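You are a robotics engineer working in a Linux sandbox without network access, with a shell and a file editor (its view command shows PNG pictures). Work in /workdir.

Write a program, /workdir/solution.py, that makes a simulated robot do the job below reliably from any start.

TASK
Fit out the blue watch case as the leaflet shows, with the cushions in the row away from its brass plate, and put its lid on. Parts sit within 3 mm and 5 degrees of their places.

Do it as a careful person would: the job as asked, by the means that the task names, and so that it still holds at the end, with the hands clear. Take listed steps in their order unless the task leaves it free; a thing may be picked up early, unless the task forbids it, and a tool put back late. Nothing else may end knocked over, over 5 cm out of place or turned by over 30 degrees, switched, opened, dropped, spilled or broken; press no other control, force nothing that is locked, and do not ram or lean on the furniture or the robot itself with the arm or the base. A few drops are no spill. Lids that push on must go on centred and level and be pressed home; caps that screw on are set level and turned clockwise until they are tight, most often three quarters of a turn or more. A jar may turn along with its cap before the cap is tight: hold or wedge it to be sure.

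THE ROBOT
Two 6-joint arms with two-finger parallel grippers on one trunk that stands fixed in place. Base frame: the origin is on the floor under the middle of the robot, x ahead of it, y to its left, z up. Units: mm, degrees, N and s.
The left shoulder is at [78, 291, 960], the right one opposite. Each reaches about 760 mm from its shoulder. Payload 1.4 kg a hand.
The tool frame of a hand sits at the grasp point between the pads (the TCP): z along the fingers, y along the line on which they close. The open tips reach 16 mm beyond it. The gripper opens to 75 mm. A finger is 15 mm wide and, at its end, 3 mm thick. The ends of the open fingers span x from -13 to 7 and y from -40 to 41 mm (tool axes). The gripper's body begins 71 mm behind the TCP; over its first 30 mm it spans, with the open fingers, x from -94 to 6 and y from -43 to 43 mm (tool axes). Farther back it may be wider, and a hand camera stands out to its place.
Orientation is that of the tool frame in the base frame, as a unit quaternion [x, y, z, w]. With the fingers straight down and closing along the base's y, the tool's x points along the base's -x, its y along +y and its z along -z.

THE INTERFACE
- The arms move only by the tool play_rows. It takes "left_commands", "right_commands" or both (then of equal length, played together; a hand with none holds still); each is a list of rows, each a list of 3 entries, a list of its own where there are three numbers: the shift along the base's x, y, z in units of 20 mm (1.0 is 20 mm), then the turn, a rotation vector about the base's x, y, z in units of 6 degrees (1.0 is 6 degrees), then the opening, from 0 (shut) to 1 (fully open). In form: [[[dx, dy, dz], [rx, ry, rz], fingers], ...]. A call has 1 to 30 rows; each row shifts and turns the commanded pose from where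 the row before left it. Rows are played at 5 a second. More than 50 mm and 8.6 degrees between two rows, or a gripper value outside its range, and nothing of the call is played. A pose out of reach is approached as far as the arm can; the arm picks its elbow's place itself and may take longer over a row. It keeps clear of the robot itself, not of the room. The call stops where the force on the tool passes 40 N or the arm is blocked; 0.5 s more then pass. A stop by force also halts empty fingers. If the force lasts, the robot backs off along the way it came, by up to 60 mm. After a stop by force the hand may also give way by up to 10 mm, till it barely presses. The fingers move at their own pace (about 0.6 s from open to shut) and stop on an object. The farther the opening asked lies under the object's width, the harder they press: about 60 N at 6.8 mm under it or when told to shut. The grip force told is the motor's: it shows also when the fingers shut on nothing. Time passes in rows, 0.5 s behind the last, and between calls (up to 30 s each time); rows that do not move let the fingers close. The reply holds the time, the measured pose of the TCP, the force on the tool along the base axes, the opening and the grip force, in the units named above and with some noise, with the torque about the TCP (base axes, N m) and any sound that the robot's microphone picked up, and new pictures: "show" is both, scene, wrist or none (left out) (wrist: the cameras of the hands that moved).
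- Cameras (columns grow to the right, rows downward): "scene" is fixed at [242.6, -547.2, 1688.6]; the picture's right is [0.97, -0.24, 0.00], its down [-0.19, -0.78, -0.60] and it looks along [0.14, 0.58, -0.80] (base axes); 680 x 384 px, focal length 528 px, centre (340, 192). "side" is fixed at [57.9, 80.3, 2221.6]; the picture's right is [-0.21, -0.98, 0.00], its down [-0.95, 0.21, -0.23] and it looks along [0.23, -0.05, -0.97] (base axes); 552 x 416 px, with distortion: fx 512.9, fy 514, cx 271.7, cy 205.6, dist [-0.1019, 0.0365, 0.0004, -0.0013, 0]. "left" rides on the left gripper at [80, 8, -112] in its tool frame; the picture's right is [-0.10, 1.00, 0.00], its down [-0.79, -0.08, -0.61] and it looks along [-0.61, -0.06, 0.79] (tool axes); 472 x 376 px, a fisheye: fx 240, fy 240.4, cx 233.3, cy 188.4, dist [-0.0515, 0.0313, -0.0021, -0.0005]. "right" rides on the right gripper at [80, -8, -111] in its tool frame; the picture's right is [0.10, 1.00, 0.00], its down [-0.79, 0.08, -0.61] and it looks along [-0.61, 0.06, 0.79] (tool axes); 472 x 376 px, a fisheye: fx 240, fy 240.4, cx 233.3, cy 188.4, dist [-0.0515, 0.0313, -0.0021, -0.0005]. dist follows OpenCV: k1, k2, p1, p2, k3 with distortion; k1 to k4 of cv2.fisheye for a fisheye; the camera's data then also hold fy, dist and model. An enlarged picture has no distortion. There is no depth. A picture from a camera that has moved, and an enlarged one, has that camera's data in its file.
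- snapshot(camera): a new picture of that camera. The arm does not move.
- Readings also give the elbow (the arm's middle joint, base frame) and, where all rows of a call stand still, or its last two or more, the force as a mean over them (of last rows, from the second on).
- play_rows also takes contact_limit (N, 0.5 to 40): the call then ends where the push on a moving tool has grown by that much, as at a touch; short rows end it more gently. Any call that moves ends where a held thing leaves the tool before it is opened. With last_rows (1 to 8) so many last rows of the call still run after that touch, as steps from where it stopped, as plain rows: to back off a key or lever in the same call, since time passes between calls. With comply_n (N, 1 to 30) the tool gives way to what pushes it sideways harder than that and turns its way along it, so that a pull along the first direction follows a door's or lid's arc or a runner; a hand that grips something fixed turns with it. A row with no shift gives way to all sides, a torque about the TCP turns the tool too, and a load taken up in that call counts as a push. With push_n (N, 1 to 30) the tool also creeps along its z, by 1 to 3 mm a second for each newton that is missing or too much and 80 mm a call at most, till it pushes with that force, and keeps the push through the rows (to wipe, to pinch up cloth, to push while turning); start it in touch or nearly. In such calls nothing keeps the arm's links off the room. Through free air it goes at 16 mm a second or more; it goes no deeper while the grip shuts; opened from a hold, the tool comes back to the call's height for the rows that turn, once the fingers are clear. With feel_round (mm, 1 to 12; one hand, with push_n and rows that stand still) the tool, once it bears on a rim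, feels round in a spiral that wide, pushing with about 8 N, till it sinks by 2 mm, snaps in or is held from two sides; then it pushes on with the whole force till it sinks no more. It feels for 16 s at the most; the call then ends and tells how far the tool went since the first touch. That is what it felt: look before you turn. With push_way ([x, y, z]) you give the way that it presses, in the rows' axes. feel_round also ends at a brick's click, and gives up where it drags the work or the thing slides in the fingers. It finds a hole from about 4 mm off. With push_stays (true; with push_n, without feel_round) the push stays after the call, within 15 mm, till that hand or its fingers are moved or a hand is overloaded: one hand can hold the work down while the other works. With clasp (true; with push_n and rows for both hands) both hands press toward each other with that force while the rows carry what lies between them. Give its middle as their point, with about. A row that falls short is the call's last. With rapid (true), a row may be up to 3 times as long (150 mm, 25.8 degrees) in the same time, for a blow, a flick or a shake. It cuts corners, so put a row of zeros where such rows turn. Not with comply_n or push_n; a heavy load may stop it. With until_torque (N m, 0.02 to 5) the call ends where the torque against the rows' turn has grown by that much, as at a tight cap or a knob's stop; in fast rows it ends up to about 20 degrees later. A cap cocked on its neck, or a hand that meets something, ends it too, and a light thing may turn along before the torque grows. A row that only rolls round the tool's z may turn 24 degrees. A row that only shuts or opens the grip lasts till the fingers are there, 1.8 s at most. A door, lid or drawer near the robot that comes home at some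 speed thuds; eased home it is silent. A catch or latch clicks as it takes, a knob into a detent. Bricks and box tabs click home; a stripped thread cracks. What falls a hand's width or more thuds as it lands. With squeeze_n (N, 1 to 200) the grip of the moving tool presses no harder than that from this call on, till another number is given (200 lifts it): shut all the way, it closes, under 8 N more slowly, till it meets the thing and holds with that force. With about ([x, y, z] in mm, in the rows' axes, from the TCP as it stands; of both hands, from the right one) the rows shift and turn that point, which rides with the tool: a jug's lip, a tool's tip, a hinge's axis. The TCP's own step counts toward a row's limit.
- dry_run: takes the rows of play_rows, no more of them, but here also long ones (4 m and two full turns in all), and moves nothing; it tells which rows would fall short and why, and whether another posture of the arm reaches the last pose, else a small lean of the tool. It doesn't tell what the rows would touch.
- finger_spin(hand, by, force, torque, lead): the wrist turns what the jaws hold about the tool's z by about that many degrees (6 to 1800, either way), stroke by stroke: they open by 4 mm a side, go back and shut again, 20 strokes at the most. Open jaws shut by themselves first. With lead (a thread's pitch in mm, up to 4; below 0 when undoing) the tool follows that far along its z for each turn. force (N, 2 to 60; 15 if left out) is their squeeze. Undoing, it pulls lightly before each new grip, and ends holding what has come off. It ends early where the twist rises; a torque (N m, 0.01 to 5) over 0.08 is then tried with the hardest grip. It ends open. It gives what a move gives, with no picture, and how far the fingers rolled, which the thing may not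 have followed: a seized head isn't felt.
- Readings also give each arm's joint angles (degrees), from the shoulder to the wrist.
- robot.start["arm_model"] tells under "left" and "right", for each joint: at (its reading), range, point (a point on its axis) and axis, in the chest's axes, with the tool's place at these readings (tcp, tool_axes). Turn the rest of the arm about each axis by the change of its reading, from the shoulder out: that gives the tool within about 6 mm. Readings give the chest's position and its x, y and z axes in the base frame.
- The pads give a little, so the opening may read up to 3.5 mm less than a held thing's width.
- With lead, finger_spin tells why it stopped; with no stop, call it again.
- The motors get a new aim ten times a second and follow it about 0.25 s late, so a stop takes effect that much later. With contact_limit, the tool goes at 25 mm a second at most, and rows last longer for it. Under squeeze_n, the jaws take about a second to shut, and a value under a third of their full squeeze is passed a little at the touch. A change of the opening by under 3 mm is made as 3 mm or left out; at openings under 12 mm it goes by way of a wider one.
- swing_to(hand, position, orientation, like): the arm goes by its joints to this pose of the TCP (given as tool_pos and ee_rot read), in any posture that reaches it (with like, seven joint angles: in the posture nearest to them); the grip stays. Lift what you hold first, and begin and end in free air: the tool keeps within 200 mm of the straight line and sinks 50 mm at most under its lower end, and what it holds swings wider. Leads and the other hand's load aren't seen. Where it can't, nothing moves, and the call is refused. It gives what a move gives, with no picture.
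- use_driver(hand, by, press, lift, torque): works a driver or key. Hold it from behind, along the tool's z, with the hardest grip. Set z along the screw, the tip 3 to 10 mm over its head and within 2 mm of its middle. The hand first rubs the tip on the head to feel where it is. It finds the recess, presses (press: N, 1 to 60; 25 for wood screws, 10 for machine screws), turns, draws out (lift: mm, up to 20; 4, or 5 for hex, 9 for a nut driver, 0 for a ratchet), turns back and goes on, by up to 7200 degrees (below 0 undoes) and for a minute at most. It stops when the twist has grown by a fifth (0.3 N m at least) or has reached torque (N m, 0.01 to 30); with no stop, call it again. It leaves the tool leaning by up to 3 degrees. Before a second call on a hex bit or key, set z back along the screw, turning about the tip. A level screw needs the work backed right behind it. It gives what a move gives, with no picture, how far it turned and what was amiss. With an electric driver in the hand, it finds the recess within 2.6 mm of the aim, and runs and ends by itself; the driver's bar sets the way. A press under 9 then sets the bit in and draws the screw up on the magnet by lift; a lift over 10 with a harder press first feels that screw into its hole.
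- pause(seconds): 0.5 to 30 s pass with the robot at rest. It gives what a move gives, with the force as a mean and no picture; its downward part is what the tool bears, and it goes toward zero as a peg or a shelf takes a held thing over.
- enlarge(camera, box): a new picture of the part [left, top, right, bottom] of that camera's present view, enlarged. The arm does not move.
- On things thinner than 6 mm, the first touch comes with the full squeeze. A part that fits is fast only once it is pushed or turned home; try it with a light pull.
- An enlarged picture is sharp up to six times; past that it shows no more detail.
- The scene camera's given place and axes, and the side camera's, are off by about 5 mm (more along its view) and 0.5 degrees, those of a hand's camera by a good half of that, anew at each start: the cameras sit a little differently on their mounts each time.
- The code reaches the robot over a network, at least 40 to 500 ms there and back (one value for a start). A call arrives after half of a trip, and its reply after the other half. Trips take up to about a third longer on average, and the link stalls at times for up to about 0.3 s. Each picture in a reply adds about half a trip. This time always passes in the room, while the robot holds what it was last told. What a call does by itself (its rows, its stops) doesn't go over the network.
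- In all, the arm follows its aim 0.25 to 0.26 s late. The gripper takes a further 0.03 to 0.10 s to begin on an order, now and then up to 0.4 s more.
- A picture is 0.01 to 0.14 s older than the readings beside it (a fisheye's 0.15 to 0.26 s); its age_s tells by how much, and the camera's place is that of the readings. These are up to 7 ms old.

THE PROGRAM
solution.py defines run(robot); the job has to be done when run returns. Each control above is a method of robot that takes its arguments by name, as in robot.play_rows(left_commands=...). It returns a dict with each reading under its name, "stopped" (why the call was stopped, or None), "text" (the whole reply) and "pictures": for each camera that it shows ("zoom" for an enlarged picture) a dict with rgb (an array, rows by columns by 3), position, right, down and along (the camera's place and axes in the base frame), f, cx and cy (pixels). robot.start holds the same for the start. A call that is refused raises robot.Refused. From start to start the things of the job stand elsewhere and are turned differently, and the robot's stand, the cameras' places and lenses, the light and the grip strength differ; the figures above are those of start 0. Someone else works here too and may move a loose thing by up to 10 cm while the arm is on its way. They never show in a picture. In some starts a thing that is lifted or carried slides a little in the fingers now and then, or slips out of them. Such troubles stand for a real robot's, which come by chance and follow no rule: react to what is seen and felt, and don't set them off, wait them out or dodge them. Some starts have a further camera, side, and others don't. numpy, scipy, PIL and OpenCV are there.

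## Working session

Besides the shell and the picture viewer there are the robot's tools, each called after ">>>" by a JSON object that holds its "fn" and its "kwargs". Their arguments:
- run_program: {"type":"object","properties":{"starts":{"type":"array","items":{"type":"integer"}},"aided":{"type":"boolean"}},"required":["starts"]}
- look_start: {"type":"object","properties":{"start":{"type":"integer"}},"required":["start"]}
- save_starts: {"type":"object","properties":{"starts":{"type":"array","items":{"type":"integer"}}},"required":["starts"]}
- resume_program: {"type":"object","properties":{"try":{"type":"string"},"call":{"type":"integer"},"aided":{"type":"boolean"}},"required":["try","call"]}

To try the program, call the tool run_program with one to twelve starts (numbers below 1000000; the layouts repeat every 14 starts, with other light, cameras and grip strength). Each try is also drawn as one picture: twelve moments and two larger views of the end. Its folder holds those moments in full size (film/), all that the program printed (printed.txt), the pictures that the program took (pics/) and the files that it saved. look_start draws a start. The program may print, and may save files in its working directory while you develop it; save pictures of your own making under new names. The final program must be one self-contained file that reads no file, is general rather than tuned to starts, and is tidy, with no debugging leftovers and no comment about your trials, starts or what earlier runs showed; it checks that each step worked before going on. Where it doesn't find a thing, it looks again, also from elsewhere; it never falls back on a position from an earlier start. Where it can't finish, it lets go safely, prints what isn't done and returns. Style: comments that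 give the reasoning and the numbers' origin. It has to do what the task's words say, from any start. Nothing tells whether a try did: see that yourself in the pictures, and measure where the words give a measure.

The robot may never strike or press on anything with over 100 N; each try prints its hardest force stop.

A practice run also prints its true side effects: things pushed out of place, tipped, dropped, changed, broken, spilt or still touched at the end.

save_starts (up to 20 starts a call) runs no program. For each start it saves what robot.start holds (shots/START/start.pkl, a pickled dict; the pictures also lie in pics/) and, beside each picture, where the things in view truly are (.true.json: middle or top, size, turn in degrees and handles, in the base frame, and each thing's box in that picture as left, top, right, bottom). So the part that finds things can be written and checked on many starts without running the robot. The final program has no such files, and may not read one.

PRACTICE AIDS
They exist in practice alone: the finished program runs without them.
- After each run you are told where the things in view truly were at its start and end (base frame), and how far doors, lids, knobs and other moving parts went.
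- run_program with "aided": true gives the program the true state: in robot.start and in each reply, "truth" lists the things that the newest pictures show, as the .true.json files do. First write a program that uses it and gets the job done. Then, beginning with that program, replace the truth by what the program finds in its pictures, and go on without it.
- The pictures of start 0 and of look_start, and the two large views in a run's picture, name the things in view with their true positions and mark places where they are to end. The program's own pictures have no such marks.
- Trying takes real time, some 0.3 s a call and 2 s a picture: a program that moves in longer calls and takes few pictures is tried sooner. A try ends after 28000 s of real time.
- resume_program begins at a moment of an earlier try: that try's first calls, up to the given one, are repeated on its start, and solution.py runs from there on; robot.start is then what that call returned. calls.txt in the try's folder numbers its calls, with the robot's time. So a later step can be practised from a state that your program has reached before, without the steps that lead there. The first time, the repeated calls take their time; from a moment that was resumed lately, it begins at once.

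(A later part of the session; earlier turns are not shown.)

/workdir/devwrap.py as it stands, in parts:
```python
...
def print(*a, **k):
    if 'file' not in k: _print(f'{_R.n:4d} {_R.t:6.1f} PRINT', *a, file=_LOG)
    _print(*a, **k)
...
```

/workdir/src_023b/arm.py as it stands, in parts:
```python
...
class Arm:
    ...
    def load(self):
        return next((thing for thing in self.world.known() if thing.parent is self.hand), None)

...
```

```bash
cd /workdir && cat src/world.py src/shapes.py
```

```text
from vis import *
from kin import *
# ------------------------------------------------------------------------------------------------
# The world: one Kalman filter holds where every thing is and how each hand's readings err
# ------------------------------------------------------------------------------------------------


class Node:
    """Something with a pose on its parent. Its unknowns are a twist along the parent's axes."""

    def __init__(self, kind, local=None, parent=None, unknowns=6):
        self.kind, self.shape = kind, SHAPES.get(kind)
        self.local, self.parent = local, parent
        self.unknowns, self.slot = unknowns, slice(0, 0)
        self.sightings, self.last_seen = 0, None

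    @property
    def T(self):
        return self.local if self.parent is None else self.parent.T @ self.local

    @property
    def fallen(self):
        """Loose, and not upright on the table."""
        return self.parent is None and (self.T[2, 2] < 0.995 or self.T[2, 3] > TABLE_Z + 3)

    def line(self):
        """Itself and everything that it rides on."""
        return [self] + (self.parent.line() if self.parent else [])

    def basis(self):
        """The twist along the base's axes that each unknown causes."""
        return np.kron(np.eye(2), self.parent.T[:3, :3]) if self.parent else np.eye(6)

    def correct(self, change):
        self.local = nudged(self.local, change)


class Hand(Node):
    """Where a hand truly is: its reading plus an error that is learnt from its camera's pictures."""

    # Spreads of the error's parts, from the robot's description: a rest that changes from posture to
    # posture, the six joints' zeros, sag in four joints, the camera's mount, the arm's foot.
    REST = np.array([1.2] * 3 + [0.4] * 3)
    SPREADS = np.r_[REST, 0.5, 1, 1, 2, 2, 2, 1, 1, 2, 2, [3] * 3, [1] * 3, [3] * 3]

    def __init__(self, side, read, camera):
        super().__init__(side, read, unknowns=len(self.SPREADS))
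        self.mount, self.error = inv(read) @ camera, np.zeros(self.unknowns)
        self.jaws = Node('jaws', np.eye(4), self)
        self.fingers = [Node(kind, np.eye(4), self.jaws, 0) for kind in ('finger -', 'finger +')]
        self.palm = Node('palm', np.eye(4), self.jaws, 0)
        self.set_reading(read)

    def effects(self, read):
        """For readings: the twist of the tool that each unknown causes."""
        points, axes = (np.stack(np.broadcast_arrays(*each), -2) for each in posture(self.kind, read)[:2])
        joints = np.concatenate([np.cross(axes, read[..., None, :3, 3] - points) * np.pi / 180, axes], -1)
        load = dot(np.cross(apply(read, np.array([[-44, 0, -110]])) - points, -UP), axes) / 300     # the hand's weight
        mount = np.swapaxes(np.kron(np.eye(2), read[..., :3, :3]), -1, -2)
        shifts = np.broadcast_to(np.eye(6), mount.shape)
        parts = [shifts, joints, (joints * load[..., None])[..., 1:5, :], mount, shifts[..., :3, :]]
        return np.swapaxes(np.concatenate(parts, -2), -1, -2)

    def set_reading(self, read):
        self.read, self.effect = read, self.effects(read)
        self.correct(0)

    def set_gap(self, gap):
        self.gap = gap
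        for finger, side in zip(self.fingers, both(1)):
            finger.local = pose([0, side * gap / 2, 0])

    def basis(self):
        return self.effect

    def correct(self, change):
        self.error = self.error + change
        self.local = nudged(self.read, self.effect @ self.error)

    def reading_for(self, jaws, rounds=3):
        """What the arm has to read for its jaws to be at those poses."""
        read = wanted = jaws @ inv(self.jaws.local)
        for _ in range(rounds):
            read = nudged(wanted, -self.effects(read) @ self.error)
        return read

    def spare(self, jaws):
        """The reach that is left at those poses of the jaws. Only near cases are worked out exactly."""
        spare = posture(self.kind, jaws)[2]
        near = (spare > -20) & (spare < 60)
        if near.any():
            spare[near] = posture(self.kind, self.reading_for(jaws[near], 1))[2]
        return spare


class World:
    def __init__(self, hands, things):
        self.hands, self.things = hands, things
        self.nodes = hands + [hand.jaws for hand in hands] + things
        ends = np.cumsum([node.unknowns for node in self.nodes])
        for node, end in zip(self.nodes, ends):
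            node.slot = slice(end - node.unknowns, end)
        self.cover = np.eye(ends[-1]) * 1e-4
        for hand in hands:
            self.loosen(hand, Hand.SPREADS)
            self.loosen(hand.jaws, [3] * 3 + [0.3] * 3)     # the camera sits this far off its given place
        self.rng = np.random.default_rng(0)

    def known(self):
        return [thing for thing in self.things if all(node.local is not None for node in thing.line())]

    def family(self, node):
        """The node and the things that ride on it."""
        return [thing for thing in self.known() if node in thing.line()]

    def bodies(self, hand):
        return self.known() + hand.fingers + [hand.palm]

    def loosen(self, node, spreads):
        """Make a node less sure: by one spread for each unknown, or along each of some twists."""
        twists = np.diag(spreads) if np.ndim(spreads) == 1 else spreads
        self.cover[node.slot, node.slot] += twists.T @ twists

    def set(self, thing, T, parent, spreads):
        """Put a thing at a pose, on a new parent, and forget what was known of it."""
        thing.parent, thing.local = parent, T if parent is None else inv(parent.T) @ T
        self.cover[thing.slot] = self.cover[:, thing.slot] = 0
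        self.loosen(thing, np.maximum(spreads, 0.01))

    @staticmethod
    def forget(thing):
        thing.last_seen, thing.parent, thing.local, thing.sightings = thing.T, None, None, 0

    def tie(self, thing, picture):
        """A thing that was placed by a picture shares that hand's error, sliding on the table along its ray."""
        hand, at = picture.hand, thing.T[:3, 3]
        ray, effect = at - picture.camera[:3, 3], hand.basis()
        shift = effect[:3] + np.cross(effect[3:].T, at - hand.T[:3, 3]).T * np.pi / 180
        twist = np.vstack([shift - np.outer(ray / ray[2], shift[2]), np.outer(UP, effect[5])])
        link = np.eye(len(self.cover))
        link[thing.slot, hand.slot] = twist
        self.cover = link @ self.cover @ link.T

    def moved(self, hand, read):
        """A new reading. The rest of the hand's error is a new one after some 150 mm of travel."""
        way = twist_to(hand.read, read)
        kept = np.exp(-(norm(way[:3]) + 3 * norm(way[3:])) / 150)
        rest = slice(hand.slot.start, hand.slot.start + 6)
        self.cover[rest] *= kept
        self.cover[:, rest] *= kept
        self.cover[rest, rest] += np.diag((1 - kept ** 2) * Hand.REST ** 2)
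        hand.error = hand.error * np.r_[[kept] * 6, np.ones(hand.unknowns - 6)]
        hand.set_reading(read)

    def save(self):
        return self.cover.copy(), [dict(vars(node)) for node in self.nodes]

    def restore(self, saved):
        self.cover = saved[0].copy()
        for node, state in zip(self.nodes, saved[1]):
            vars(node).update(state)

    def jacobian(self, lines, bodies):
        """Pixels across each line for every unknown: what carries the body, less what carries the camera."""
        J = np.zeros((len(lines.X), len(self.cover)))
        for node in self.nodes:
            sign = np.array([node in body.line() for body in bodies])[lines.owner] - 1.0 * (node is lines.picture.hand)
            if sign.any():
                J[:, node.slot] = sign[:, None] * lines.jacobian(node.T) @ node.basis()
        return J

    def fit(self, picture, matched):
        """Bring the edges of these bodies onto the picture; the filter shares out the corrections."""
        bodies, root = self.bodies(picture.hand), np.linalg.cholesky(self.cover)
        total, information, narrowing = np.zeros(len(root)), np.eye(len(root)), 1.0
        for stage in range(4):
            lines = Lines(picture, bodies, matched)
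            if len(lines.X) < 8:
                break
            J = self.jacobian(lines, bodies) @ root
            width = narrowing * np.percentile(norm(J), 80)
            if stage < 2 and width > 1.0:
                # Too unsure to take the nearest steps: search the six ways in which it is most unsure.
                lines.scan(min(3 * width, 50))
                ways = np.linalg.eigh(J.T @ J)[1][:, -6:] * narrowing
                step = ways @ lines.search(J @ ways, self.rng)
                narrowing = 0.25
            else:
                lines.scan(4)
                step, information = self.refine(lines, bodies, J, -total)
                narrowing = 0.0
            total += step
            for node in self.nodes:
                if node.local is not None:
                    node.correct((root @ step)[node.slot])
            if narrowing == 0 and abs(J @ step).max() < 0.7:
                break
        self.cover = root @ np.linalg.solve(information, root.T)

    @staticmethod
    def refine(lines, bodies, J, prior):
        """Robust least squares. A body that mostly misses its steps is not there, and gets no say."""
        step = np.zeros(len(prior))
        trust = np.array([0.2 if body.unknowns == 0 else 1.0 for body in bodies])   # the fingers' shape is rough
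        for spread in (2.0, 1.5, 1.2, 1.2):
            place, score = lines.nearest(J @ step, spread)
            weight = score * lines.clean / (1 + ((place - J @ step) / (0.5 * spread)) ** 2)
            held, offered = (np.bincount(lines.owner, w, len(bodies)) for w in (weight, lines.clean))
            # Errors along one body's edges are alike, so more than 80 points tell no more.
            say = trust * np.clip(held / (offered + 1e-9) / 0.3, 0, 1) ** 2 / (1 + held / 80)
            weight *= say[lines.owner] / 0.5 ** 2       # a step is placed to half a pixel
            information = J.T @ (J * weight[:, None]) + np.eye(len(prior))
            step = np.linalg.solve(information, J.T @ (weight * place) + prior)
        return step, information

    def match(self, picture, matched):
        """The share of these bodies' visible edge points that lie on fitting steps, and their number."""
        lines = Lines(picture, self.bodies(picture.hand), matched)
        if len(lines.X) < 8:
            return 0.0, 0.0
        lines.scan(2)
        place, score = lines.nearest(np.zeros(len(lines.X)), 1.2)
        return np.average((score > 0.25) & (abs(place) < 1.2), weights=lines.clean), lines.clean.sum()
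from geo import *
# ------------------------------------------------------------------------------------------------
# Shapes: a few convex solids each, with the origin under the thing's middle. All sizes were
# measured in enlarged pictures of the hand cameras.
# ------------------------------------------------------------------------------------------------

TABLE_Z, TABLE_FRONT = 740.0, 250.0
MAT = 0.8                       # things stand this deep in the cutting mat
FLOOR, SHELL, RIM = 6.0, 29.0, 36.0     # heights in the case: floor, blue shell, tan liner
PITCH = 60.0                    # of the slots in the liner
HOLDER_SLOTS = (48.0, 16.0, -16.0, -48.0)   # the long divider stands in the first
HOLDER_FOOT = 8.0

# Colours of faces that look up, in the light in which the mat has the first of them.
COLOURS = {'mat': (86, 90, 90), 'wood': (195, 148, 85), 'paper': (195, 188, 175), 'tan': (152, 128, 90),
           'blue': (50, 62, 79), 'brown': (120, 88, 58), 'steel': (150, 143, 131), 'red': (120, 48, 47),
           'grey': (80, 80, 78), 'green': (58, 100, 68), 'cream': (200, 186, 158), 'black': (70, 68, 66),
           'brass': (165, 132, 60), 'strap': (140, 92, 58), 'floor': (30, 30, 30)}
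PAINTS = list(COLOURS)


class Solid:
    """The convex hull of some points: its faces for rays and clearances, its edges for matching."""

    def __init__(self, points, paint, matched=True):
        self.points = np.asarray(points, float)
        self.paint = PAINTS.index(paint)
        hull = ConvexHull(self.points)
        self.planes = hull.equations[np.unique(hull.equations.round(4), axis=0, return_index=True)[1]]
        self.triangles, self.normals = self.points[hull.simplices], hull.equations[:, :3]
        self.low, self.high = self.points.min(0), self.points.max(0)
        self.centre = (self.low + self.high) / 2
        self.radius = norm(self.points - self.centre).max()
        self.edges = []
        for a, (ends, neighbours) in enumerate(zip(hull.simplices, hull.neighbors)):
            for k, b in enumerate(neighbours):
                na, nb = hull.equations[a, :3], hull.equations[b, :3]
                if matched and a < b and na @ nb < 0.9999:
                    self.edges.append(np.r_[self.points[np.delete(ends, k)].ravel(), na, nb])


class Shape:
    def __init__(self, *solids):
        self.solids = solids
        self.points = np.vstack([s.points for s in solids])
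        self.low, self.high = self.points.min(0), self.points.max(0)
        self.centre = (self.low + self.high) / 2
        self.edges = np.array([e for s in solids for e in s.edges]).reshape(-1, 4, 3)

    def skin(self, count, rng):
        """Points spread over the surface, with their normals and paints."""
        triangles, normals, paints = map(np.concatenate, zip(*[
            (s.triangles, s.normals, [s.paint] * len(s.normals)) for s in self.solids]))
        ends = np.cumsum(norm(np.cross(triangles[:, 1] - triangles[:, 0], triangles[:, 2] - triangles[:, 0])))
        which = np.searchsorted(ends, (np.arange(count) + 0.5) / count * ends[-1])
        return np.einsum('nk,nkj->nj', rng.dirichlet([1] * 3, count), triangles[which]), normals[which], paints[which]


def corners(xs, ys, zs):
    return list(itertools.product(xs, ys, zs))


def both(half):
    return -half, half


def prism(outline, ys):
    return [(x, y, z) for x, z in outline for y in ys]


def rounded(hx, hy, radius, zs):
    return [(sx * (hx - radius + radius * np.cos(a)), sy * (hy - radius + radius * np.sin(a)), z)
            for a in np.linspace(0, np.pi / 2, 4) for sx in both(1) for sy in both(1) for z in zs]


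def stud(x, y, radius, zs):
    return Solid([(x + radius * np.cos(a), y + radius * np.sin(a), z)
                  for a in np.arange(12) * np.pi / 6 for z in zs], 'brass')


def pieces(half, cuts, width):
    """What is left of the stretch from -half to half between cuts of that width."""
    ends = [-half] + [cut + side * width / 2 for cut in sorted(cuts) for side in both(1)] + [half]
    return zip(ends[::2], ends[1::2])


def case_shape():
    """236 x 116 inside. The liner is 3.5 thick, with slots of 5 whose mouths flare by 1."""
    solids = [Solid(corners(both(121.5), both(61.5), (1, FLOOR)), 'tan'),
              Solid(corners(both(22), (-67.5, -66.5), (8, 24)), 'brass', matched=False)]
    shell = np.array(rounded(126.5, 66.5, 3, (0, SHELL)))
    for axis, inner, half, slots in ((1, 58, 121.5, (-PITCH, 0, PITCH)), (0, 118, 61.5, (0,))):
        for side in both(1):
            outside = shell[shell[:, axis] * side > 0]
            inside = outside.copy()
            inside[:, axis] = side * (inner + 3.5)
            solids.append(Solid(np.vstack([outside, inside]), 'blue'))
            faces = (side * inner, side * (inner + 3.5))
            for (a, b), (c, d) in zip(pieces(half, slots, 5), pieces(half, slots, 7)):
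                piece = np.array(corners((a, b), faces, (FLOOR, RIM - 1)) + corners((c, d), faces, (RIM,)))
                solids.append(Solid(piece[:, [1 - axis, axis, 2]], 'tan'))
    return Shape(*solids)


def divider_shape(half, notches, whole, notched):
    return Shape(Solid(corners(both(half), both(2), whole), 'brown'),
                 *[Solid(corners(xs, both(2), notched), 'brown') for xs in pieces(half, notches, 5)])


def cushion_shape(scale=1.0, radius=8.6):
    points = []
    for a in np.linspace(0, np.pi / 2, 5):
        inset, rise = radius * (1 - np.cos(a)), radius * (1 - np.sin(a))
        points += rounded(21.9 - inset, 27 - inset, radius - inset, (rise, 42.5 - rise))
    return Shape(Solid(np.unique(np.round(points, 6), axis=0) * scale, 'cream'))


def roll_shape(radius=9.0):
    crown = [(radius * np.cos(a), 41.2 - radius + radius * np.sin(a)) for a in np.linspace(0, np.pi, 13)]
    return Shape(Solid(prism(crown + [(-radius, 0), (radius, 0)], both(27.5)), 'red'))


def lid_shape():
    """The strap is 16 wide and 4 thick, and arches 27 above the lid."""
    arch = [(61, 32.5), (44, 32.5), (29, 50.3), (0, 55.5)]
    links = [[(side * x, z - down) for x, z in ends for down in (0, 4)]
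             for side in both(1) for ends in zip(arch, arch[1:])]
    return Shape(Solid(rounded(126.4, 66.5, 3, (0, 28.5)), 'blue'),
                 *[Solid(prism(link, both(8.1)), 'strap') for link in links])


def holder_shape():
    return Shape(Solid(corners(both(50), both(60), (0, 4.7)), 'steel'),
                 *[Solid(corners((x - 6, x + 6), ys, (4.7, 17.7)), 'steel')
                   for x in both(42) for ys in pieces(60, HOLDER_SLOTS, 6)])


# A finger at its tip, knee and root, in the tool's axes: z, from x, to x, inner y, outer y.
FINGER = ((16, -5, 6.2, 0, 2.8), (-12, -29, 7.1, 0.5, 7.2), (-58, -90, 9.9, 1.9, 23.2))


def finger_shape(side):
    tip, knee, root = [corners((x0, x1), (side * y0, side * y1), (z,)) for z, x0, x1, y0, y1 in FINGER]
    return Shape(Solid(tip + knee, 'black'), Solid(knee + root, 'black'))


SHAPES = {
    'case': case_shape(), 'lid': lid_shape(), 'holder': holder_shape(),
    'long divider': divider_shape(120.7, (-PITCH, 0, PITCH), (0, 13.6), (13.6, 27.7)),
    'short divider': divider_shape(60.8, (0,), (14.2, 27.7), (0, 14.2)),
    'cushion': cushion_shape(), 'roll': roll_shape(),
    'pad': Shape(Solid(corners(both(27.4), both(27.4), (0, 39.7)), 'grey'),
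                 *[stud(x, y, 3.3, (39, 39.9)) for x in both(11.8) for y in both(11.8)]),
    'coffer': Shape(Solid(corners(both(27.45), both(27.45), (0, 29.6)), 'green'), stud(0, 0, 6.4, (29.6, 42))),
    'finger -': finger_shape(-1), 'finger +': finger_shape(1),
    'palm': Shape(Solid(corners((-94, 11), both(62), (-101, -56)), 'black', matched=False),
                  Solid(corners((-80, -8), both(36), (-260, -101)), 'black', matched=False)),
}
```

```bash
cd /workdir && cat lg.py exp5b.py build.py; python3 lg.py 025_start9 0 2000 'move|Setback|seated|search|overturn|lost|gap|put down|sits|slip|Not in|drop' | cut -c1-190 | head -120
```

```text
import sys,re
d,a,b=sys.argv[1],int(sys.argv[2]),int(sys.argv[3])
for l in open(f'/workdir/runs/{d}/dbg.txt'):
    w=l.split()
    if w and w[0].isdigit() and a<=int(w[0])<=b and 'checkpoint' not in l and (len(sys.argv)<5 or re.search(sys.argv[4],l)):
        l=re.sub(r'np.float64\(([^)]*)\)',lambda m:m.group(1)[:4],l); l=re.sub(r' +',' ',' '.join(l.split(None,2)[::2]).strip()).replace('[ ','[').replace(' ]',']').replace(', ',',')
        print(l[:170])

# ---- experiment: let parts fall, to practise the recovery
def _fall(job, arm, turn, height=10, onto=None):
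    thing, P, rng = arm.load, job.planner, job.world.rng; wide = float(min(job.move.width + 30, 75))
    if onto is None:
        spots = np.concatenate([P.free_spots(thing) for _ in range(3)])
        room = clearance(apply(spots, outline(thing.shape)), P.obstacles([thing]), 40)
    else:
        spots = job.case.T @ pose(np.tile(onto, (72, 1)), yaw=np.arange(72) * 5.0 if thing.kind != 'lid' else rng.normal(0, 12, 72) + 180 * (np.arange(72) % 2)); room = np.zeros(72)
    A = alike(thing.kind); T = np.concatenate([spots @ pose(axes=rot(a[:3, :3] @ np.array(turn, float))) for a in A]); room = np.tile(room, len(A))
    T[:, 2, 3] += np.tile(spots[:, 2, 3], len(A)) + height - apply(T, thing.shape.points)[..., 2].min(1)
    jaws = T @ inv(thing.local) @ arm.hand.jaws.local
    cost = reach_cost(arm.hand, jaws) + np.where(P.room(jaws, np.full(len(T), wide), P.obstacles([thing])) > 3, 0, np.inf) - room / 8 + rng.uniform(0, 1, len(T)) + np.where(jaws[:, 2, 2] < -0.15, 0, np.inf)
    k = cost.argmin(); dbg('PRINT dev drop', thing.kind, T[k][:3, 3], cost[k], room[k])
    if np.isinf(cost[k]): thing.dropped = 0; return
    job.travel(arm, raised(jaws[k], 20)); arm.go(jaws[k]); arm.set_fingers(wide); _R.pause(seconds=1.0); arm.go(over(arm.hand.jaws.T, 60), 2 * SLOW); arm.set_fingers(0)
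    raise Trouble('dev drop')
_take = Job.take
def _dropping_take(job, move):
    awry = job.carrier() or move.thing.fallen
    _take(job, move)
    if not awry and DROPS.get(move.thing.kind) and not getattr(move.thing, 'dropped', 0):
        move.thing.dropped = 1
        _fall(job, job.carrier(), *DROPS[move.thing.kind].pop(0))
Job.take = _dropping_take
DROPS = {'cushion': [([60, 0, 0], 8)] * 2, 'roll': [([0, 40, 0], 12)], 'pad': [([62, 0, 0], 8)] * 2, 'coffer': [([68, 0, 0], 8)] * 2, 'lid': [([0, 3, 0], 6, [25, -35, 48])]}
"""build.py final | build.py dev [stop=N] [resume=path]"""
import sys, re
mods = ['geo', 'shapes', 'kin', 'vis', 'world', 'find', 'fall', 'plan', 'arm', 'fit', 'job']
parts = [re.sub(r'^from \w+ import \*\n', '', open(f'/workdir/src/{m}.py').read(), flags=re.M).strip('\n') for m in mods]
text = '\n\n\n'.join(parts) + '\n'
opt = dict(a.split('=') for a in sys.argv[2:])
if sys.argv[1] == 'final':
    text = re.sub(r'^ *dbg\w*\(.*\n', '', text, flags=re.M)
else:
    text += f"\nSKIP = [{opt.get('skip', '')}]\nMAX_CALLS = {opt.get('calls', 1100)}\nSTOP_AFTER = {opt.get('stop')}\nRESUME = {('/workdir/' + opt['resume']) if 'resume' in opt else None!r}\n" + open('/workdir/devwrap.py').read()
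    if 'exp' in opt: text += open('/workdir/' + opt['exp']).read()
compile(text, 'solution.py', 'exec')
open('/workdir/solution.py', 'w').write(text)
print(len(text.split('\n')), 'lines')
32 gap 9.8 8.5 in hand [-0.3 0.9 -2.3 -0.2 -0.1 -0.]
33 put down at [-0.5 -1.8 -0.8 -0.3 0.5 0.4]
46 gap 40.3 44.0 in hand [-0.4 -0.2 -0.2 -0.1 -0.1 0.9]
47 PRINT dev drop cushion [472. -165.5 768.2] -4.98 40
53 PRINT Setback: dev drop.
56 PRINT The cushion has slipped out of the hand.
64 search cushion 2 25 0.98 [472.3 -203.2 767.] [-0. -10. -0.]
72 gap 38.4 44.0 in hand [1.7 -0. -0.3 -0.2 0.1 -0.5]
77 held [0.1 -0.1 -0.7 -0.2 -0.7 -0.] (0.8,45.54) gap 38.4
80 held [-0.1 0. 0.4 0.1 -0.3 -0.2] (0.59,22.9) gap 38.4
85 held [0.8 0.6 -0.3 -0.7 2.1 2.5] (0.42,32.51) gap 38.4
85 gap 36.4 44.0 in hand [-0.2 0.1 0.5 -2.1 1.7 -0.9]
91 held [-0.4 -0.6 -0.1 -0.3 -0.3 -0.1] (0.4,40.98) gap 37.5
93 put down at [1.7 -1.6 0.5 -0.1 -0. 2.]
105 gap 37.2 44.0 in hand [-3.5 -0.4 -1.7 0.7 -0.4 1.1]
109 held [-0.2 -0.1 -1.6 -0.1 -0.1 -0.] (0.81,54.81) gap 37.2
112 held [0.2 0. -0.6 0. -0.1 -0.] (0.6,61.56) gap 37.2
121 held [0.1 0. -0.2 0. -0. -0.] (0.54,62.04) gap 37.2
129 seated cushion [-0.5 1.7 -0.7 -0.3 -0.5 0.2] 0.52 58.44
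138 gap 17.4 18 in hand [-1.5 -0.1 -0.3 0.1 -0.1 0.2]
139 PRINT dev drop roll [479.7 -334.3 757.8] -5.0 40
145 PRINT Setback: dev drop.
148 PRINT The roll has slipped out of the hand.
155 search roll 2 8 0.98 [458.6 -337. 749.] [10. 0. 0.]
158 overturn roll 31.0 0.0
163 gap 54.3 55 in hand [-0.8 1. -0.1 -0.2 0.1 0.1]
167 held [-1.6 -0.5 -0.6 -0.3 -0.2 -0.5] (0.99,60.39) gap 54.3
169 put down at [4.3 -1. 0.4 0.2 0. -0.3]
181 gap 17.4 18 in hand [-1.8 -0.1 -1.2 0.3 -0.4 0.]
185 held [-0.3 -0. 0.1 0. -0. 0.] (0.91,50.07) gap 17.4
187 put down at [2.4 0.9 0.7 0.3 -0. -0.1]
200 gap 17.4 18 in hand [-0.6 0.1 -0.4 -0.1 -0.2 0.1]
204 held [-0.4 0. 0. -0. 0.1 -0.] (0.68,56.42) gap 17.4
207 held [0. -0. 0.2 -0. 0. -0.] (0.75,55.31) gap 17.4
219 held [0.1 0. -0. -0. -0. -0.] (0.67,58.04) gap 17.4
232 seated roll [-0.3 1.1 1.1 -0.1 -0.1 -0.7] 0.96 45.23
241 gap 54.3 55 in hand [-0.8 0.2 -2.9 -0.3 0. 0.1]
242 PRINT dev drop pad [326.1 -132.2 772.2] -4.96 40
248 PRINT Setback: dev drop.
249 PRINT The pad has slipped out of the hand.
253 PRINT Setback: the left arm fell short of its goal.
257 PRINT Setback: the left arm fell short of its goal.
261 PRINT Setback: the left arm fell short of its goal.
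265 PRINT Setback: the left arm fell short of its goal.
269 PRINT Setback: the left arm fell short of its goal.
273 PRINT Setback: the left arm fell short of its goal.
292 gap 54.3 55 in hand [-1.6 -0.2 -1.9 0.2 -0.8 -0.4]
296 held [-0.6 -0. -0.2 0. -0.3 -0.] (0.59,106.25) gap 54.3
299 held [0. -0. -0.1 0. -0.3 -0.1] (0.56,103.09) gap 54.3
311 held [0.2 -0. -0. 0.1 -0.1 -0.1] (0.46,116.08) gap 54.3
331 seated pad [-1.7 3.5 0.5 -0.2 -0.4 -0.3] 0.51 88.0
334 seated pad [-1.9 3.5 0.6 -0. -0.2 -0.2] 0.81 64.0
334 PRINT The pad sits badly,and is taken out again.
343 gap 54.0 55 in hand [1.3 -0.6 2.7 1.2 -0.1 1.]
347 held [-1.1 0. 0.4 -0.1 -0.5 -0.] (0.66,95.79) gap 54.0
350 held [-0.1 -0. 0.1 -0.1 -0.4 -0.] (0.65,95.14) gap 54.0
362 held [0.2 -0. 0.2 -0. 0. -0.] (0.53,106.58) gap 54.0
382 seated pad [-2.4 2.9 0.6 -0.2 -0.2 1.2] 0.5 81.1
385 seated pad [-2.8 3. 0.6 0.1 -0. 1.3] 0.85 62.0
385 PRINT The pad sits badly,and is taken out again.
393 gap 54.3 55 in hand [-1.4 -0.4 -1.3 0.7 -0.3 0.7]
398 held [-1.2 -0. 0.2 -0. -0.4 -0.] (0.63,105.0) gap 54.3
401 held [-0.2 -0. 0. -0. -0.4 -0.1] (0.62,105.67) gap 54.3
413 held [0.1 -0. 0.1 0. -0.1 -0.1] (0.42,118.77) gap 54.3
433 seated pad [-1.7 3.6 0.9 -0.1 -0.3 0.7] 0.49 81.51
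437 seated pad [-1.9 4. 0.6 0.2 -0.2 0.9] 0.78 59.09
437 seated pad [-1.9 4. 0.6 0.2 -0.2 0.9] 0.78 59.09
446 gap 54.3 55.0 in hand [0.9 0.2 -0.8 0.1 0.4 0.6]
447 PRINT dev drop coffer [402.8 -220.5 773.5] -4.99 40
453 PRINT Setback: dev drop.
456 PRINT The coffer has slipped out of the hand.
463 search coffer 2 8 0.87 [389.2 -197.9 767.4] [0. 10. -0.]
466 overturn coffer 101.06 0.0
472 gap 54.3 55.0 in hand [0.1 -0.1 -2.5 0.1 0.2 0.4]
476 held [0.1 0. -0.2 -0. 1.1 -0.1] (0.87,90.09) gap 54.3
478 put down at [0.8 -0.1 2.2 0.2 0.4 -0.3]
491 gap 54.3 55.0 in hand [-1.8 0. -0.7 -0.3 0.1 -0.1]
495 held [-0.1 -0. 0.5 0. 0.6 0.1] (0.88,103.05) gap 54.3
498 held [0. 0. 0.1 0.1 0.1 0.] (0.9,102.24) gap 54.3
510 held [-0.1 0. -0.2 -0. -0.2 0.] (0.85,100.27) gap 54.3
524 seated coffer [-2.3 2.9 0.4 -0.5 0.1 -0.3] 0.53 45.56
527 seated coffer [-1.3 2.9 0.4 -0.9 -0.5 -0.7] 0.92 52.31
527 seated coffer [-1.3 2.9 0.4 -0.9 -0.5 -0.7] 0.92 52.31
527 seated cushion [-0.4 0.6 0.1 2. 0.2 0.1] 0.59 46.36
527 seated pad [-2.8 4.1 0.2 0.1 0.5 1.] 0.87 63.0
527 seated pad [-2.8 4.1 0.2 0.1 0.5 1.] 0.87 63.0
535 gap 15.7 16 in hand [2.3 0.2 0.3 0. 0.5 0.3]
536 PRINT dev drop lid [482. 52.1 800.7] 0.01 0.0
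542 PRINT Setback: dev drop.
543 PRINT The lid has slipped out of the hand.
552 search lid 2 38 0.72 [480.4 50.7 808.] [0.5 -0.4 10.]
555 search lid 3 36 0.74 [480.7 50.1 808.1] [-0.5 0.3 10.]
559 overturn lid 91.7 0.0
564 gap 15.7 16 in hand [1.7 -0. -0.6 -0.1 0.1 -0.1]
568 held [-1.6 -0. 1.4 -0.1 0. -0.] (0.91,174.26) gap 15.7
570 put down at [0.4 0.6 0.6 -0.1 -0.1 0.3]
583 gap 15.7 16 in hand [1.3 -0.1 -0.6 -0.1 0.2 -0.3]
587 held [0.2 0. -0.1 -0. 0.1 -0.] (0.86,175.89) gap 15.7
591 held [0. -0. 0.1 0. -0. 0.] (0.85,171.93) gap 15.7
603 held [-0.1 0. 0. 0. 0. 0.1] (0.89,174.37) gap 15.7
621 seated lid [-1.3 0.4 0.3 -0. -0.1 0.1] 0.84 199.67
622 PRINT Not in place: pad,coffer.
```

```bash
cd /workdir && python3 lg.py 025_start9 242 292 | cut -c1-200 | head -70; sed -n 240,280p runs/025_start9/calls.txt | cut -c1-260
```

```text
242 PRINT dev drop pad [326.1 -132.2 772.2] -4.96 40
248 PRINT Setback: dev drop.
249 PRINT The pad has slipped out of the hand.
253 PRINT Setback: the left arm fell short of its goal.
257 PRINT Setback: the left arm fell short of its goal.
261 PRINT Setback: the left arm fell short of its goal.
265 PRINT Setback: the left arm fell short of its goal.
269 PRINT Setback: the left arm fell short of its goal.
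273 PRINT Setback: the left arm fell short of its goal.
283 === MOVE pad left lean 20 seat 11 cost 0.13 from [328.4 -124.9 740.] to [-30. -30. 6.] wall 647
289 grip error [-0.4 0.1 0.5 0.1 0.1 -0.4] [1. -0. 0.]
292 gap 54.3 55 in hand [-1.6 -0.2 -1.9 0.2 -0.8 -0.4]
240 452.5 s pause
241 452.6 s snapshot
242 454.9 s play_rows
243 460.9 s play_rows
244 461.9 s play_rows
245 463.2 s play_rows
246 464.8 s pause
247 466.1 s play_rows
248 470.5 s play_rows
249 471.6 s pause
250 472.5 s play_rows
251 473.6 s pause
252 474.7 s pause
253 475.6 s play_rows
254 476.8 s pause
255 477.8 s play_rows
256 478.9 s pause
257 479.8 s play_rows
258 480.9 s pause
259 482.0 s play_rows
260 483.1 s pause
261 484.0 s play_rows
262 485.1 s pause
263 486.1 s play_rows
264 487.3 s pause
265 488.1 s play_rows
266 489.3 s pause
267 490.3 s play_rows
268 491.5 s pause
269 492.3 s play_rows
270 493.5 s pause
271 494.5 s play_rows
272 495.6 s pause
273 496.5 s play_rows
274 497.6 s pause
275 498.9 s play_rows
276 500.0 s pause
277 506.1 s play_rows
278 508.9 s play_rows
279 510.0 s pause
280 510.2 s snapshot
```

```bash
cd /workdir && cat src/kin.py devwrap.py | cut -c1-220
```

```text
from geo import *
# ------------------------------------------------------------------------------------------------
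# The arm's geometry, as robot.start["arm_model"] gives it for both arms
# ------------------------------------------------------------------------------------------------

PIVOT = {'left': np.array([60.0, 300.0, 960.0]), 'right': np.array([60.0, -300.0, 960.0])}
SHOULDER, UPPER_ARM, FOREARM, KNUCKLE = 20.0, 264.0, 252.25, 74.0
WRIST = np.array([-44.0, 0.0, -166.3])      # where the last two axes cross, in the tool's axes


def hand_axes(heading, lean):
    """Fingers down and leaning forward, toward heading, about the line on which they close."""
    return rot([0, 0, heading]) @ rot([0, -lean, 0]) @ np.diag([-1.0, 1.0, -1.0])


def posture(side, T):
    """For tool poses: a point on each joint's axis, the axes, and the reach that is left (mm)."""
    wrist, z = apply(T, WRIST), T[..., :3, 2]
    out = unit((wrist - PIVOT[side]) * [1, 1, 0])
    across = np.cross(UP, out)
    link = unit(z - across * dot(z, across)[..., None])
    knuckle, shoulder = wrist - KNUCKLE * link, PIVOT[side] + SHOULDER * out
    span = knuckle - shoulder
    bend = np.arccos(np.clip((dot(span, span) - UPPER_ARM ** 2 - FOREARM ** 2) / (2 * UPPER_ARM * FOREARM), -1, 1))
    lift = (np.arctan2(dot(span, out), span[..., 2])
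            - np.arctan2(FOREARM * np.sin(bend), UPPER_ARM + FOREARM * np.cos(bend)))
    elbow = shoulder + UPPER_ARM * (np.sin(lift)[..., None] * out + np.cos(lift)[..., None] * UP)
    swivel = np.cross(across, link)
    elbow_angle = np.degrees(bend) + 13.8       # the forearm is cranked by this much
    pitch = wrap(np.degrees(np.arctan2(dot(link, out), link[..., 2]) - lift) - elbow_angle)
    roll = np.degrees(np.arctan2(dot(np.cross(swivel, T[..., :3, 0]), z), dot(swivel, T[..., :3, 0])))
    # A degree to a joint's end counts like 3 mm to the stretched arm.
    spare = np.min([UPPER_ARM + FOREARM - norm(span), 3 * (88 - abs(pitch)), 3 * (118 - abs(roll)),
                    3 * (165 - elbow_angle), 3 * (80 - np.degrees(np.arcsin(0.9999 * abs(dot(z, across)))))], 0)
    return (PIVOT[side], shoulder, elbow, knuckle, wrist, wrist), (UP, across, across, across, swivel, z), spare


# ---- development only
import pickle, time, os, sys, traceback, glob
np.set_printoptions(precision=1, suppress=True, linewidth=200)
_LOG = open('dbg.txt', 'a', buffering=1)
class _Robot:
    def __init__(s, robot, n=0):
        s.r, s.n, s.start, s.Refused, s.t = robot, n, robot.start, robot.Refused, robot.start.get('t', 0); s.calls = []; s.last = robot.start
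    def __getattr__(s, name):
        if name.startswith('__'): raise AttributeError(name)
        def call(**kw):
            s.n += 1
            if s.n > MAX_CALLS: dbg('PRINT too many calls'); raise SystemExit
            r = getattr(s.r, name)(**kw)
            s.t = r.get('t', s.t)
            if name != 'snapshot': s.last = r
            s.calls.append((s.n, name, kw, {k: v for k, v in r.items() if k != 'pictures'}))
            if r.get('stopped'): dbg('STOPPED', r['stopped'])
            for line in r.get('text', '').split('\n'):
                if 'sound' in line.lower() or 'heard' in line.lower(): dbg('SOUND', line)
            return r
        return call
    def __reduce__(s): return (_get_robot, ())
def _get_robot(): return _R
def dbg(*a):
    print(f'{_R.n:4d} {_R.t:6.1f}', *[round(float(x), 2) if isinstance(x, (float, np.floating)) else tuple(round(float(y), 2) for y in x) if isinstance(x, tuple) else x for x in a], file=_LOG)
def dbg_error(e):
    if not isinstance(e, Trouble): dbg('PRINT ERROR', traceback.format_exc()); _print('UNEXPECTED', repr(e))
def dbg_force(arm):
    return np.array(_R.last.get(arm.side + '_mean force', _R.last[arm.side + '_ft_force']))
_print = print
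def print(*a, **k):
    if 'file' not in k: _print(f'{_R.n:4d} {_R.t:6.1f} PRINT', *a, file=_LOG)
    _print(*a, **k)
_held = [None]
def dbg_held(arm, picture=None):
    if not arm: return
    if picture is None: _held[0] = arm.load.local
    else: dbg('  held', twist_to(_held[0], arm.load.local), arm.world.match(picture, [arm.load]), 'gap', arm.hand.gap)
def dbg_step(f, stage, tag='step'):
    h = f.in_case(f.foot)[:, 2]; T = inv(f.case.T) @ f.thing.T
    e = (apply(T, f.foot) - apply(f.target(*stage), f.foot)); o = np.argsort(apply(f.goal, f.foot) @ f.low)
    dbg('    ' + tag, tuple(stage), 'h', round(h.min(), 1), round(h.max(), 1), 'R', round(f.arm.resistance(f.free), 1), np.round(f.arm.felt - f.free, 2).tolist(), 'low', e[o[-1], :2], 'high', e[o[0], :2])
def dbg_refit(thing, better, share, count, new_share, new_count, old):
    if better or thing.parent is None or not isinstance(thing.parent, Hand): dbg('refit', 'TAKEN' if better else 'no', thing.kind, thing.sightings, (share, count), (new_share, new_count), twist_to(old, thing.local))
def dbg_move(m):
    dbg('=== MOVE', m.thing.kind, m.hand.kind, 'lean', round(np.degrees(np.arccos(-m.local[2, 2]))), 'seat', m.seat, 'cost', m.cost, 'from', m.thing.T[:3, 3], 'to', m.goal[:3, 3], 'wall', round(time.time() - _T0))
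def dbg_look(job, arm):
    W, pic = job.world, job.picture
    im = cv2.resize(pic.rgb[..., ::-1].astype(np.uint8), None, fx=2, fy=2, interpolation=cv2.INTER_CUBIC)
    B = W.bodies(pic.hand); L = Lines(pic, B, B[:-1])
    if len(L.uv):
        L.scan(3); pl, w = L.nearest(np.zeros(len(L.uv)), 1.5)
        for uv, p, ww in zip(L.uv, pl, w):
            c = (0, 255, 0) if ww > 0.25 and abs(p) < 0.6 else (0, 255, 255) if ww > 0.25 and abs(p) < 1.2 else (0, 0, 255)
            cv2.circle(im, tuple(np.rint(((uv + .5) * 2 - .5) * 16).astype(int)), 14, c, -1, cv2.LINE_AA, 4)
    cv2.imwrite(f'o{_R.n:04d}.jpg', im, [1, 88])
def dbg_checkpoint(job, tag=''):
    keep = job.__dict__.pop('picture', None), job.__dict__.pop('colours', None)
    shapes = [(n, n.shape) for n in job.world.nodes + [f for h in job.world.hands for f in h.fingers + [h.palm]]]
    for n, _ in shapes: n.shape = None
    with open(f'ck{_R.n:04d}.pkl', 'wb') as f: _Pickler(f).dump(job)
    for n, s in shapes: n.shape = s
    job.picture, job.colours = keep
    pickle.dump(_R.calls, open('calls.pkl', 'wb'))
    dbg('checkpoint', tag)
    if len(job.seated) or 0 in SKIP and job.move:
        for k in SKIP: 
            job.seated[k] = Move(0, None, Node('cushion'), 0, None, k); job.seated[k].thing = Node('none')
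    if STOP_AFTER is not None and len(job.seated) >= STOP_AFTER: raise SystemExit
_sits = Job.sits
Job.sits = lambda s, m, *a: True if m.thing.kind == 'none' else _sits(s, m, *a)
class _Pickler(pickle.Pickler):
    def persistent_id(s, o):
        if isinstance(o, type) and globals().get(o.__name__) is o and o.__module__ == Job.__module__: return o.__name__
        if isinstance(o, _Robot): return '_R'
class _Unpickler(pickle.Unpickler):
    def persistent_load(s, name): return globals()[name]
def run(robot):
    global _R, _T0
    _R, _T0 = _Robot(robot), time.time()
    pickle.dump(dict(robot.start, pictures={k: v for k, v in robot.start['pictures'].items() if k in ('left', 'right')}), open('start.pkl', 'wb'))
    try:
        if RESUME:
            _R.n = int(RESUME[-8:-4]); job = _Unpickler(open(RESUME, 'rb')).load()
            for n in job.world.nodes + [f for h in job.world.hands for f in h.fingers + [h.palm]]: n.shape = SHAPES.get(n.kind)
        else:
            job = Job(_R)
        job.run()
    except SystemExit:
        pass
    except BaseException:
        dbg(traceback.format_exc()); print(traceback.format_exc()[-600:])
    dbg('END wall', round(time.time() - _T0))
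    pickle.dump(_R.calls, open('calls.pkl', 'wb'))
```

```bash
cd /workdir && python3 - <<'E'
import pickle, numpy as np
np.set_printoptions(precision=1,suppress=True,linewidth=200)
C=pickle.load(open('runs/025_start9/calls.pkl','rb'))
for n,name,kw,r in C:
    if 242<=n<=279 and name=='play_rows':
        s=[k for k in kw if k.endswith('commands')][0]; rows=kw[s]; side=s.split('_')[0]
        print(n,side,len(rows),'sum',np.sum([x[0] for x in rows],0)*20,np.sum([x[1] for x in rows],0)*6,'pos',r[side+'_tool_pos'],'J',r[side+'_joint angles'])
        if n in(250,253): print(r['text'][:700])
E
```

```text
242 left 6 sum [ 1.4 -2.2 28.6] [-0.7 -0.4 -0. ] pos [334.6, -94.6, 802.5] J [57.8, 54.1, 0.0, 65.4, 56.6, 111.5, 72.3]
243 left 21 sum [-34.4 -40.6   7. ] [ 57.5 -37.9 -78.4] pos [301.1, -138.2, 822.6] J [79.1, 56.1, 0.0, 81.6, 15.3, 150.6, -23.1]
244 left 7 sum [ -1.6   2.5 -27.3] [ 1.  -0.9  0.1] pos [301.4, -137.9, 822.1] J [79.0, 56.2, 0.0, 81.6, 15.3, 150.6, -23.0]
245 left 2 sum [0. 0. 0.] [0. 0. 0.] pos [301.1, -138.2, 821.7] J [79.0, 56.2, 0.0, 81.8, 14.9, 150.7, -23.0]
247 left 7 sum [-49.1 -16.2  30.2] [ 0.1 -0.2 -0.2] pos [280.0, -143.1, 832.5] J [81.6, 56.1, 0.0, 78.4, 23.2, 151.9, -18.3]
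248 left 2 sum [0. 0. 0.] [0. 0. 0.] pos [279.7, -144.3, 833.4] J [81.7, 56.3, 0.0, 78.1, 23.1, 152.2, -18.4]
250 left 9 sum [ 0.2 -1.1 51.6] [-0.8 -0.1 -0. ] pos [279.3, -144.1, 833.7] J [81.8, 56.2, 0.0, 78.1, 23.3, 152.3, -18.4]
t: 472.5
left_tool_pos: [279.3, -144.1, 833.7]
left_ee_rot: [0.58, 0.615, 0.344, 0.408]
left_ft_force: [-0.2, -1.5, 0.1]
left_torque: [-0.03, 0.03, -0.01]
left_finger_gap: 0.0
left_gripper_force: 11.4
left_joint angles: [81.8, 56.2, 0.0, 78.1, 23.3, 152.3, -18.4]
left_elbow: [93.8, 63.1, 1106.8]
left hand out of reach, approached as far as the arm can: row 1 (row 1: the arm would meet the other arm; short by 7.0 mm and 1.0 degrees)
right_tool_pos: [279.1, -448.6, 986.2]
right_ee_rot: [0.219, 0.975, 0.01, 0.02]
right_ft_force: [-0.3, 0.5, -0.1]
right_torque: [-0.04, 0.03, 0.01]
right_finger_gap: 25.5
right_gripper_force: 0.0
right_joint angles: [-33.9, 6.3, 0.0, 96.2, 75.7, 88.1, -8.5]
right_
253 left 27 sum [-14.8 594.4 145.1] [-31.6  39.7 115.7] pos [279.7, -143.8, 833.5] J [81.7, 56.3, 0.0, 78.1, 23.3, 152.2, -18.4]
t: 475.6
left_tool_pos: [279.7, -143.8, 833.5]
left_ee_rot: [0.58, 0.616, 0.345, 0.407]
left_ft_force: [0.7, -0.6, -0.9]
left_torque: [0.01, -0.03, 0.01]
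left_finger_gap: 0.0
left_gripper_force: 11.7
left_joint angles: [81.7, 56.3, 0.0, 78.1, 23.3, 152.2, -18.4]
left_elbow: [93.8, 63.1, 1106.8]
left hand out of reach, approached as far as the arm can: row 1 (row 1: the arm would meet the other arm; short by 11.0 mm and 0.0 degrees)
right_tool_pos: [279.1, -448.6, 986.2]
right_ee_rot: [0.219, 0.975, 0.01, 0.02]
right_ft_force: [0.7, 0.3, -0.3]
right_torque: [-0.03, 0.01, 0.01]
right_finger_gap: 25.5
right_gripper_force: 0.1
right_joint angles: [-33.9, 6.3, 0.0, 96.2, 75.7, 88.1, -8.5]
right_e
255 left 9 sum [-0.   0.1 45. ] [ 0.  0. -0.] pos [279.7, -143.9, 833.5] J [81.7, 56.3, 0.0, 78.1, 23.3, 152.2, -18.4]
257 left 27 sum [-15.2 594.2 145.3] [-31.6  39.6 115.6] pos [279.7, -143.9, 833.6] J [81.7, 56.3, 0.0, 78.1, 23.3, 152.2, -18.4]
259 left 9 sum [-0.   0.1 45. ] [ 0.  0. -0.] pos [279.7, -143.9, 833.6] J [81.7, 56.3, 0.0, 78.1, 23.3, 152.2, -18.4]
261 left 27 sum [-15.2 594.2 145.2] [-31.6  39.6 115.6] pos [279.7, -143.9, 833.6] J [81.7, 56.3, 0.0, 78.1, 23.3, 152.2, -18.4]
263 left 9 sum [-0.   0.1 45. ] [ 0.  0. -0.] pos [279.6, -143.9, 833.7] J [81.7, 56.3, 0.0, 78.1, 23.3, 152.2, -18.4]
265 left 27 sum [-15.1 594.2 145.1] [-31.6  39.6 115.6] pos [279.6, -143.9, 833.7] J [81.7, 56.2, 0.0, 78.1, 23.3, 152.2, -18.4]
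267 left 9 sum [-0.   0.1 45. ] [ 0.  0. -0.] pos [280.0, -143.7, 833.7] J [81.7, 56.2, 0.0, 78.1, 23.4, 152.2, -18.4]
269 left 27 sum [-15.5 594.  145.1] [-31.7  39.6 115.6] pos [279.9, -143.7, 833.7] J [81.7, 56.2, 0.0, 78.1, 23.4, 152.2, -18.4]
271 left 9 sum [-0.   0.1 45. ] [ 0.  0. -0.] pos [279.9, -143.7, 833.7] J [81.7, 56.2, 0.0, 78.1, 23.4, 152.2, -18.4]
273 left 27 sum [-15.4 594.  145.1] [-31.7  39.6 115.6] pos [279.9, -143.7, 833.8] J [81.7, 56.2, 0.0, 78.1, 23.4, 152.2, -18.4]
275 left 9 sum [-0.   0.1 45. ] [ 0.  0. -0.] pos [280.4, -142.9, 838.2] J [81.6, 55.5, 0.0, 78.4, 23.8, 152.2, -18.5]
277 left 27 sum [-15.9 593.2 140.6] [-31.7  39.6 115.6] pos [264.7, 450.9, 982.4] J [-33.8, 7.2, 0.0, 96.8, 77.8, 92.4, -5.7]
278 right 11 sum [ 13.3 255.8 -50. ] [ 0.5 10.1 50.1] pos [290.6, -193.7, 934.1] J [23.2, 14.6, 0.0, 100.7, 73.4, 87.4, -1.1]
```

```bash
cd /workdir && python3 lg.py 025_start13 40 135 | grep -v step | cut -c1-180 | head -70; echo ------; python3 lg.py 025_start10 200 420 | grep -v step | grep -v 'search cushion' | cut -c1-180 | head -70
```

```text
40 grip error [2.8 0.9 3.9 -0. -0.6 0.3] [0.8 0. 0.]
43 refit no cushion 3 (0.6,37.29) (0.62,36.27) [-1.5 -1.1 0.2 0.1 -0.1 -2.6]
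43 gap 40.2 44.0 in hand [2.9 0.4 -0.1 -0.7 -0.5 -0.7]
44 PRINT dev drop cushion [440.2 -307.7 768.2] -4.96 40
51 PRINT Setback: dev drop.
54 PRINT The cushion has slipped out of the hand.
61 === MOVE cushion right lean 10 seat None cost 3.71 from [420.9 -341. 740.] to [315.6 -163.3 740.] wall 150
64 refit no cushion 1 (0.18,47.55) (0.42,49.37) [5.4 9.2 0. -0. -0. -1.5]
64 lost cushion [421. -341.2 740.]
64 PRINT Setback: the cushion has been moved.
74 search cushion 2 27 0.9 [419.7 -340.2 767.] [0. 10. -0.]
74 === MOVE cushion right lean 110 seat None cost 17.89 from [401. -330.1 767.] to [349.2 -33.3 893.9] wall 191
77 refit no cushion 1 (0.59,44.64) (0.61,44.64) [0. 0.1 -0. -0. 0. -0.4]
79 grip error [2.1 1. 2.4 -0.3 -0.2 0.] [0. -0. 0.]
82 gap 38.8 44.0 in hand [1.3 0.3 -1.2 0.7 0.1 1.1]
87 held [1.9 -0.1 -1.9 0.1 0.6 0.2] (0.78,46.63) gap 38.8
87 === MOVE cushion left lean 20 seat None cost 7.89 from [354.5 -34.9 895.4] to [323.1 -151.5 740.] wall 231
91 held [-0.3 0. 0.7 -0.1 -0.7 0.] (0.63,50.76) gap 38.8
93 grip error [-1. 2. 0.5 0.2 0.3 -0.1] [-0.1 0. 0.]
96 held [1. 0.4 -0.2 -2.2 1.4 -2.] (0.52,52.24) gap 38.8
96 gap 52.8 54.5 in hand [-2.2 0.5 3.4 -1.9 2.4 -0.8]
97 STOPPED stopped in row 2 (left hand): the held thing left the tool; the commanded pose is now the measured one
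97 PRINT Setback: stopped in row 2 (left hand): the held thing left the tool; the commanded pose is now the measured one.
98 SOUND heard: thud,thud,thud,thud
101 PRINT The cushion has slipped out of the hand.
107 refit no roll 9 (0.0,57.6) (0.0,57.6) [-0. 0. -0. 0. 0. -0.]
107 lost roll [379.6 -48.7 739.9]
110 search cushion 2 8 0.0 [512.4 -393.1 775.8] [-2.2 7. 6.8]
110 search roll 2 13 0.97 [399.2 -88.5 749.] [10. -0. -0.]
113 overturn roll 48.2 56.73
113 search cushion 3 8 0.14 [499.4 -413.3 776.4] [-2.4 7.2 6.5]
117 overturn roll 29.48 48.7
117 search cushion 4 8 0.07 [529.6 -420.5 775.6] [-1.7 -9.1 3.7]
121 overturn roll 17.83 24.76
121 refit no coffer 14 (0.6,49.14) (0.67,38.81) [-6.8 -0.3 -0. -0. 0. 0.2]
121 search cushion 4 8 0.07 [538.2 -407.6 780.2] [5.7 -6.1 5.5]
125 search cushion 4 8 0.11 [555. -412. 777.] [6.7 5. 5.4]
129 overturn roll 38.82 34.29
129 search cushion 4 16 0.46 [692.2 57.3 762.3] [-6.2 -2.5 7.4]
133 overturn roll 23.43 41.51
133 search cushion 4 8 0.22 [610.8 -389.9 776.] [3.9 -4.9 7.8]
------
211 === MOVE cushion left lean 20 seat 4 cost 0.88 from [320. -129.9 739.9] to [-90. 30. 6.] wall 1204
217 grip error [-0.6 0.9 0.5 0. 0.1 0.2] [-0.4 0. 0.1]
221 gap 39.0 44.0 in hand [-0.9 0.2 -0.9 -0.4 -0. -0.4]
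225 held [-0.2 -0. 0. 0. 0. -0.] (0.64,49.84) gap 39.0
228 held [0.1 -0. -0.1 0. -0.1 -0.] (0.53,53.45) gap 39.0
235 dip True 27.76 [0. 0.] -3.0
237 held [0. 0. -0. 0. -0. -0.] (0.27,53.47) gap 39.0
238 level True 25.12 [0. 0.] 2.5
243 sink 7.0 0.79 [-0.4 -0.5 6.6 -0.2 -0. 0.1]
247 seated cushion [0.2 -1.4 -0.2 1.5 0.1 -0.6] 0.71 56.42
285 === MOVE roll left lean 10 seat 8 cost 0.76 from [322.4 -67.8 740.7] to [-108.6 -30. 6.] wall 1617
291 grip error [-0.5 -1.9 2.3 0.1 -0.1 -0.3] [0.3 0. 0.]
295 gap 17.4 18 in hand [-1.3 -0.1 -0.9 -0.1 0.2 0.]
296 PRINT dev drop roll [324.4 -63.7 757.8] -5.0 40
302 PRINT Setback: dev drop.
303 PRINT The roll has slipped out of the hand.
312 search roll 2 0 0
316 refit no cushion 0 (0.25,27.57) (0.42,27.43) [-7. 12.5 0. -0. -0. -5.8]
316 lost cushion [708.6 607.9 740.]
316 search roll 3 0 0
319 search roll 4 8 0.0 [312.5 -35.9 770.6] [0.5 4.8 8.7]
322 search roll 4 12 0.76 [313. -42.1 764.9] [0.7 5. 8.7]
325 overturn roll 32.0 16.71
329 overturn roll 0.0 0.0
329 refit TAKEN roll 2 (0.16,28.09) (1.0,33.6) [-0.7 0.7 4.2 41.2 -4.7 6.3]
335 overturn roll 37.96 40.65
341 overturn roll 19.61 17.67
344 overturn roll 10.05 17.16
344 === MOVE roll right lean 110 seat None cost 16.25 from [328.7 -64.6 755.6] to [466.4 -56.8 929.7] wall 1988
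347 overturn roll 20.0 51.28
347 PRINT Setback: the roll has been moved.
362 refit no cushion 0 (0.38,27.17) (0.53,26.31) [-5.4 12.9 0. 0. 0. -1.6]
362 lost cushion [708.7 607.7 740.]
366 overturn roll 43.47 36.38
369 overturn roll 45.54 42.77
372 overturn roll 44.09 50.48
376 overturn roll 30.06 42.5
383 overturn roll 41.47 49.88
390 overturn roll 31.67 31.96
393 overturn roll 24.66 21.7
393 === MOVE roll right lean 54 seat None cost 9.09 from [330.5 -64.4 747.6] to [341.8 -71.2 740.] wall 2326
396 overturn roll 64.4 77.0
396 PRINT Setback: the roll has been moved.
412 refit no cushion 0 (0.21,27.62) (0.56,27.62) [-3.9 8.8 -0. 0. -0. 2.2]
412 lost cushion [704.9 613.6 740.]
415 overturn roll 20.23 38.36
418 overturn roll 43.97 29.16
```

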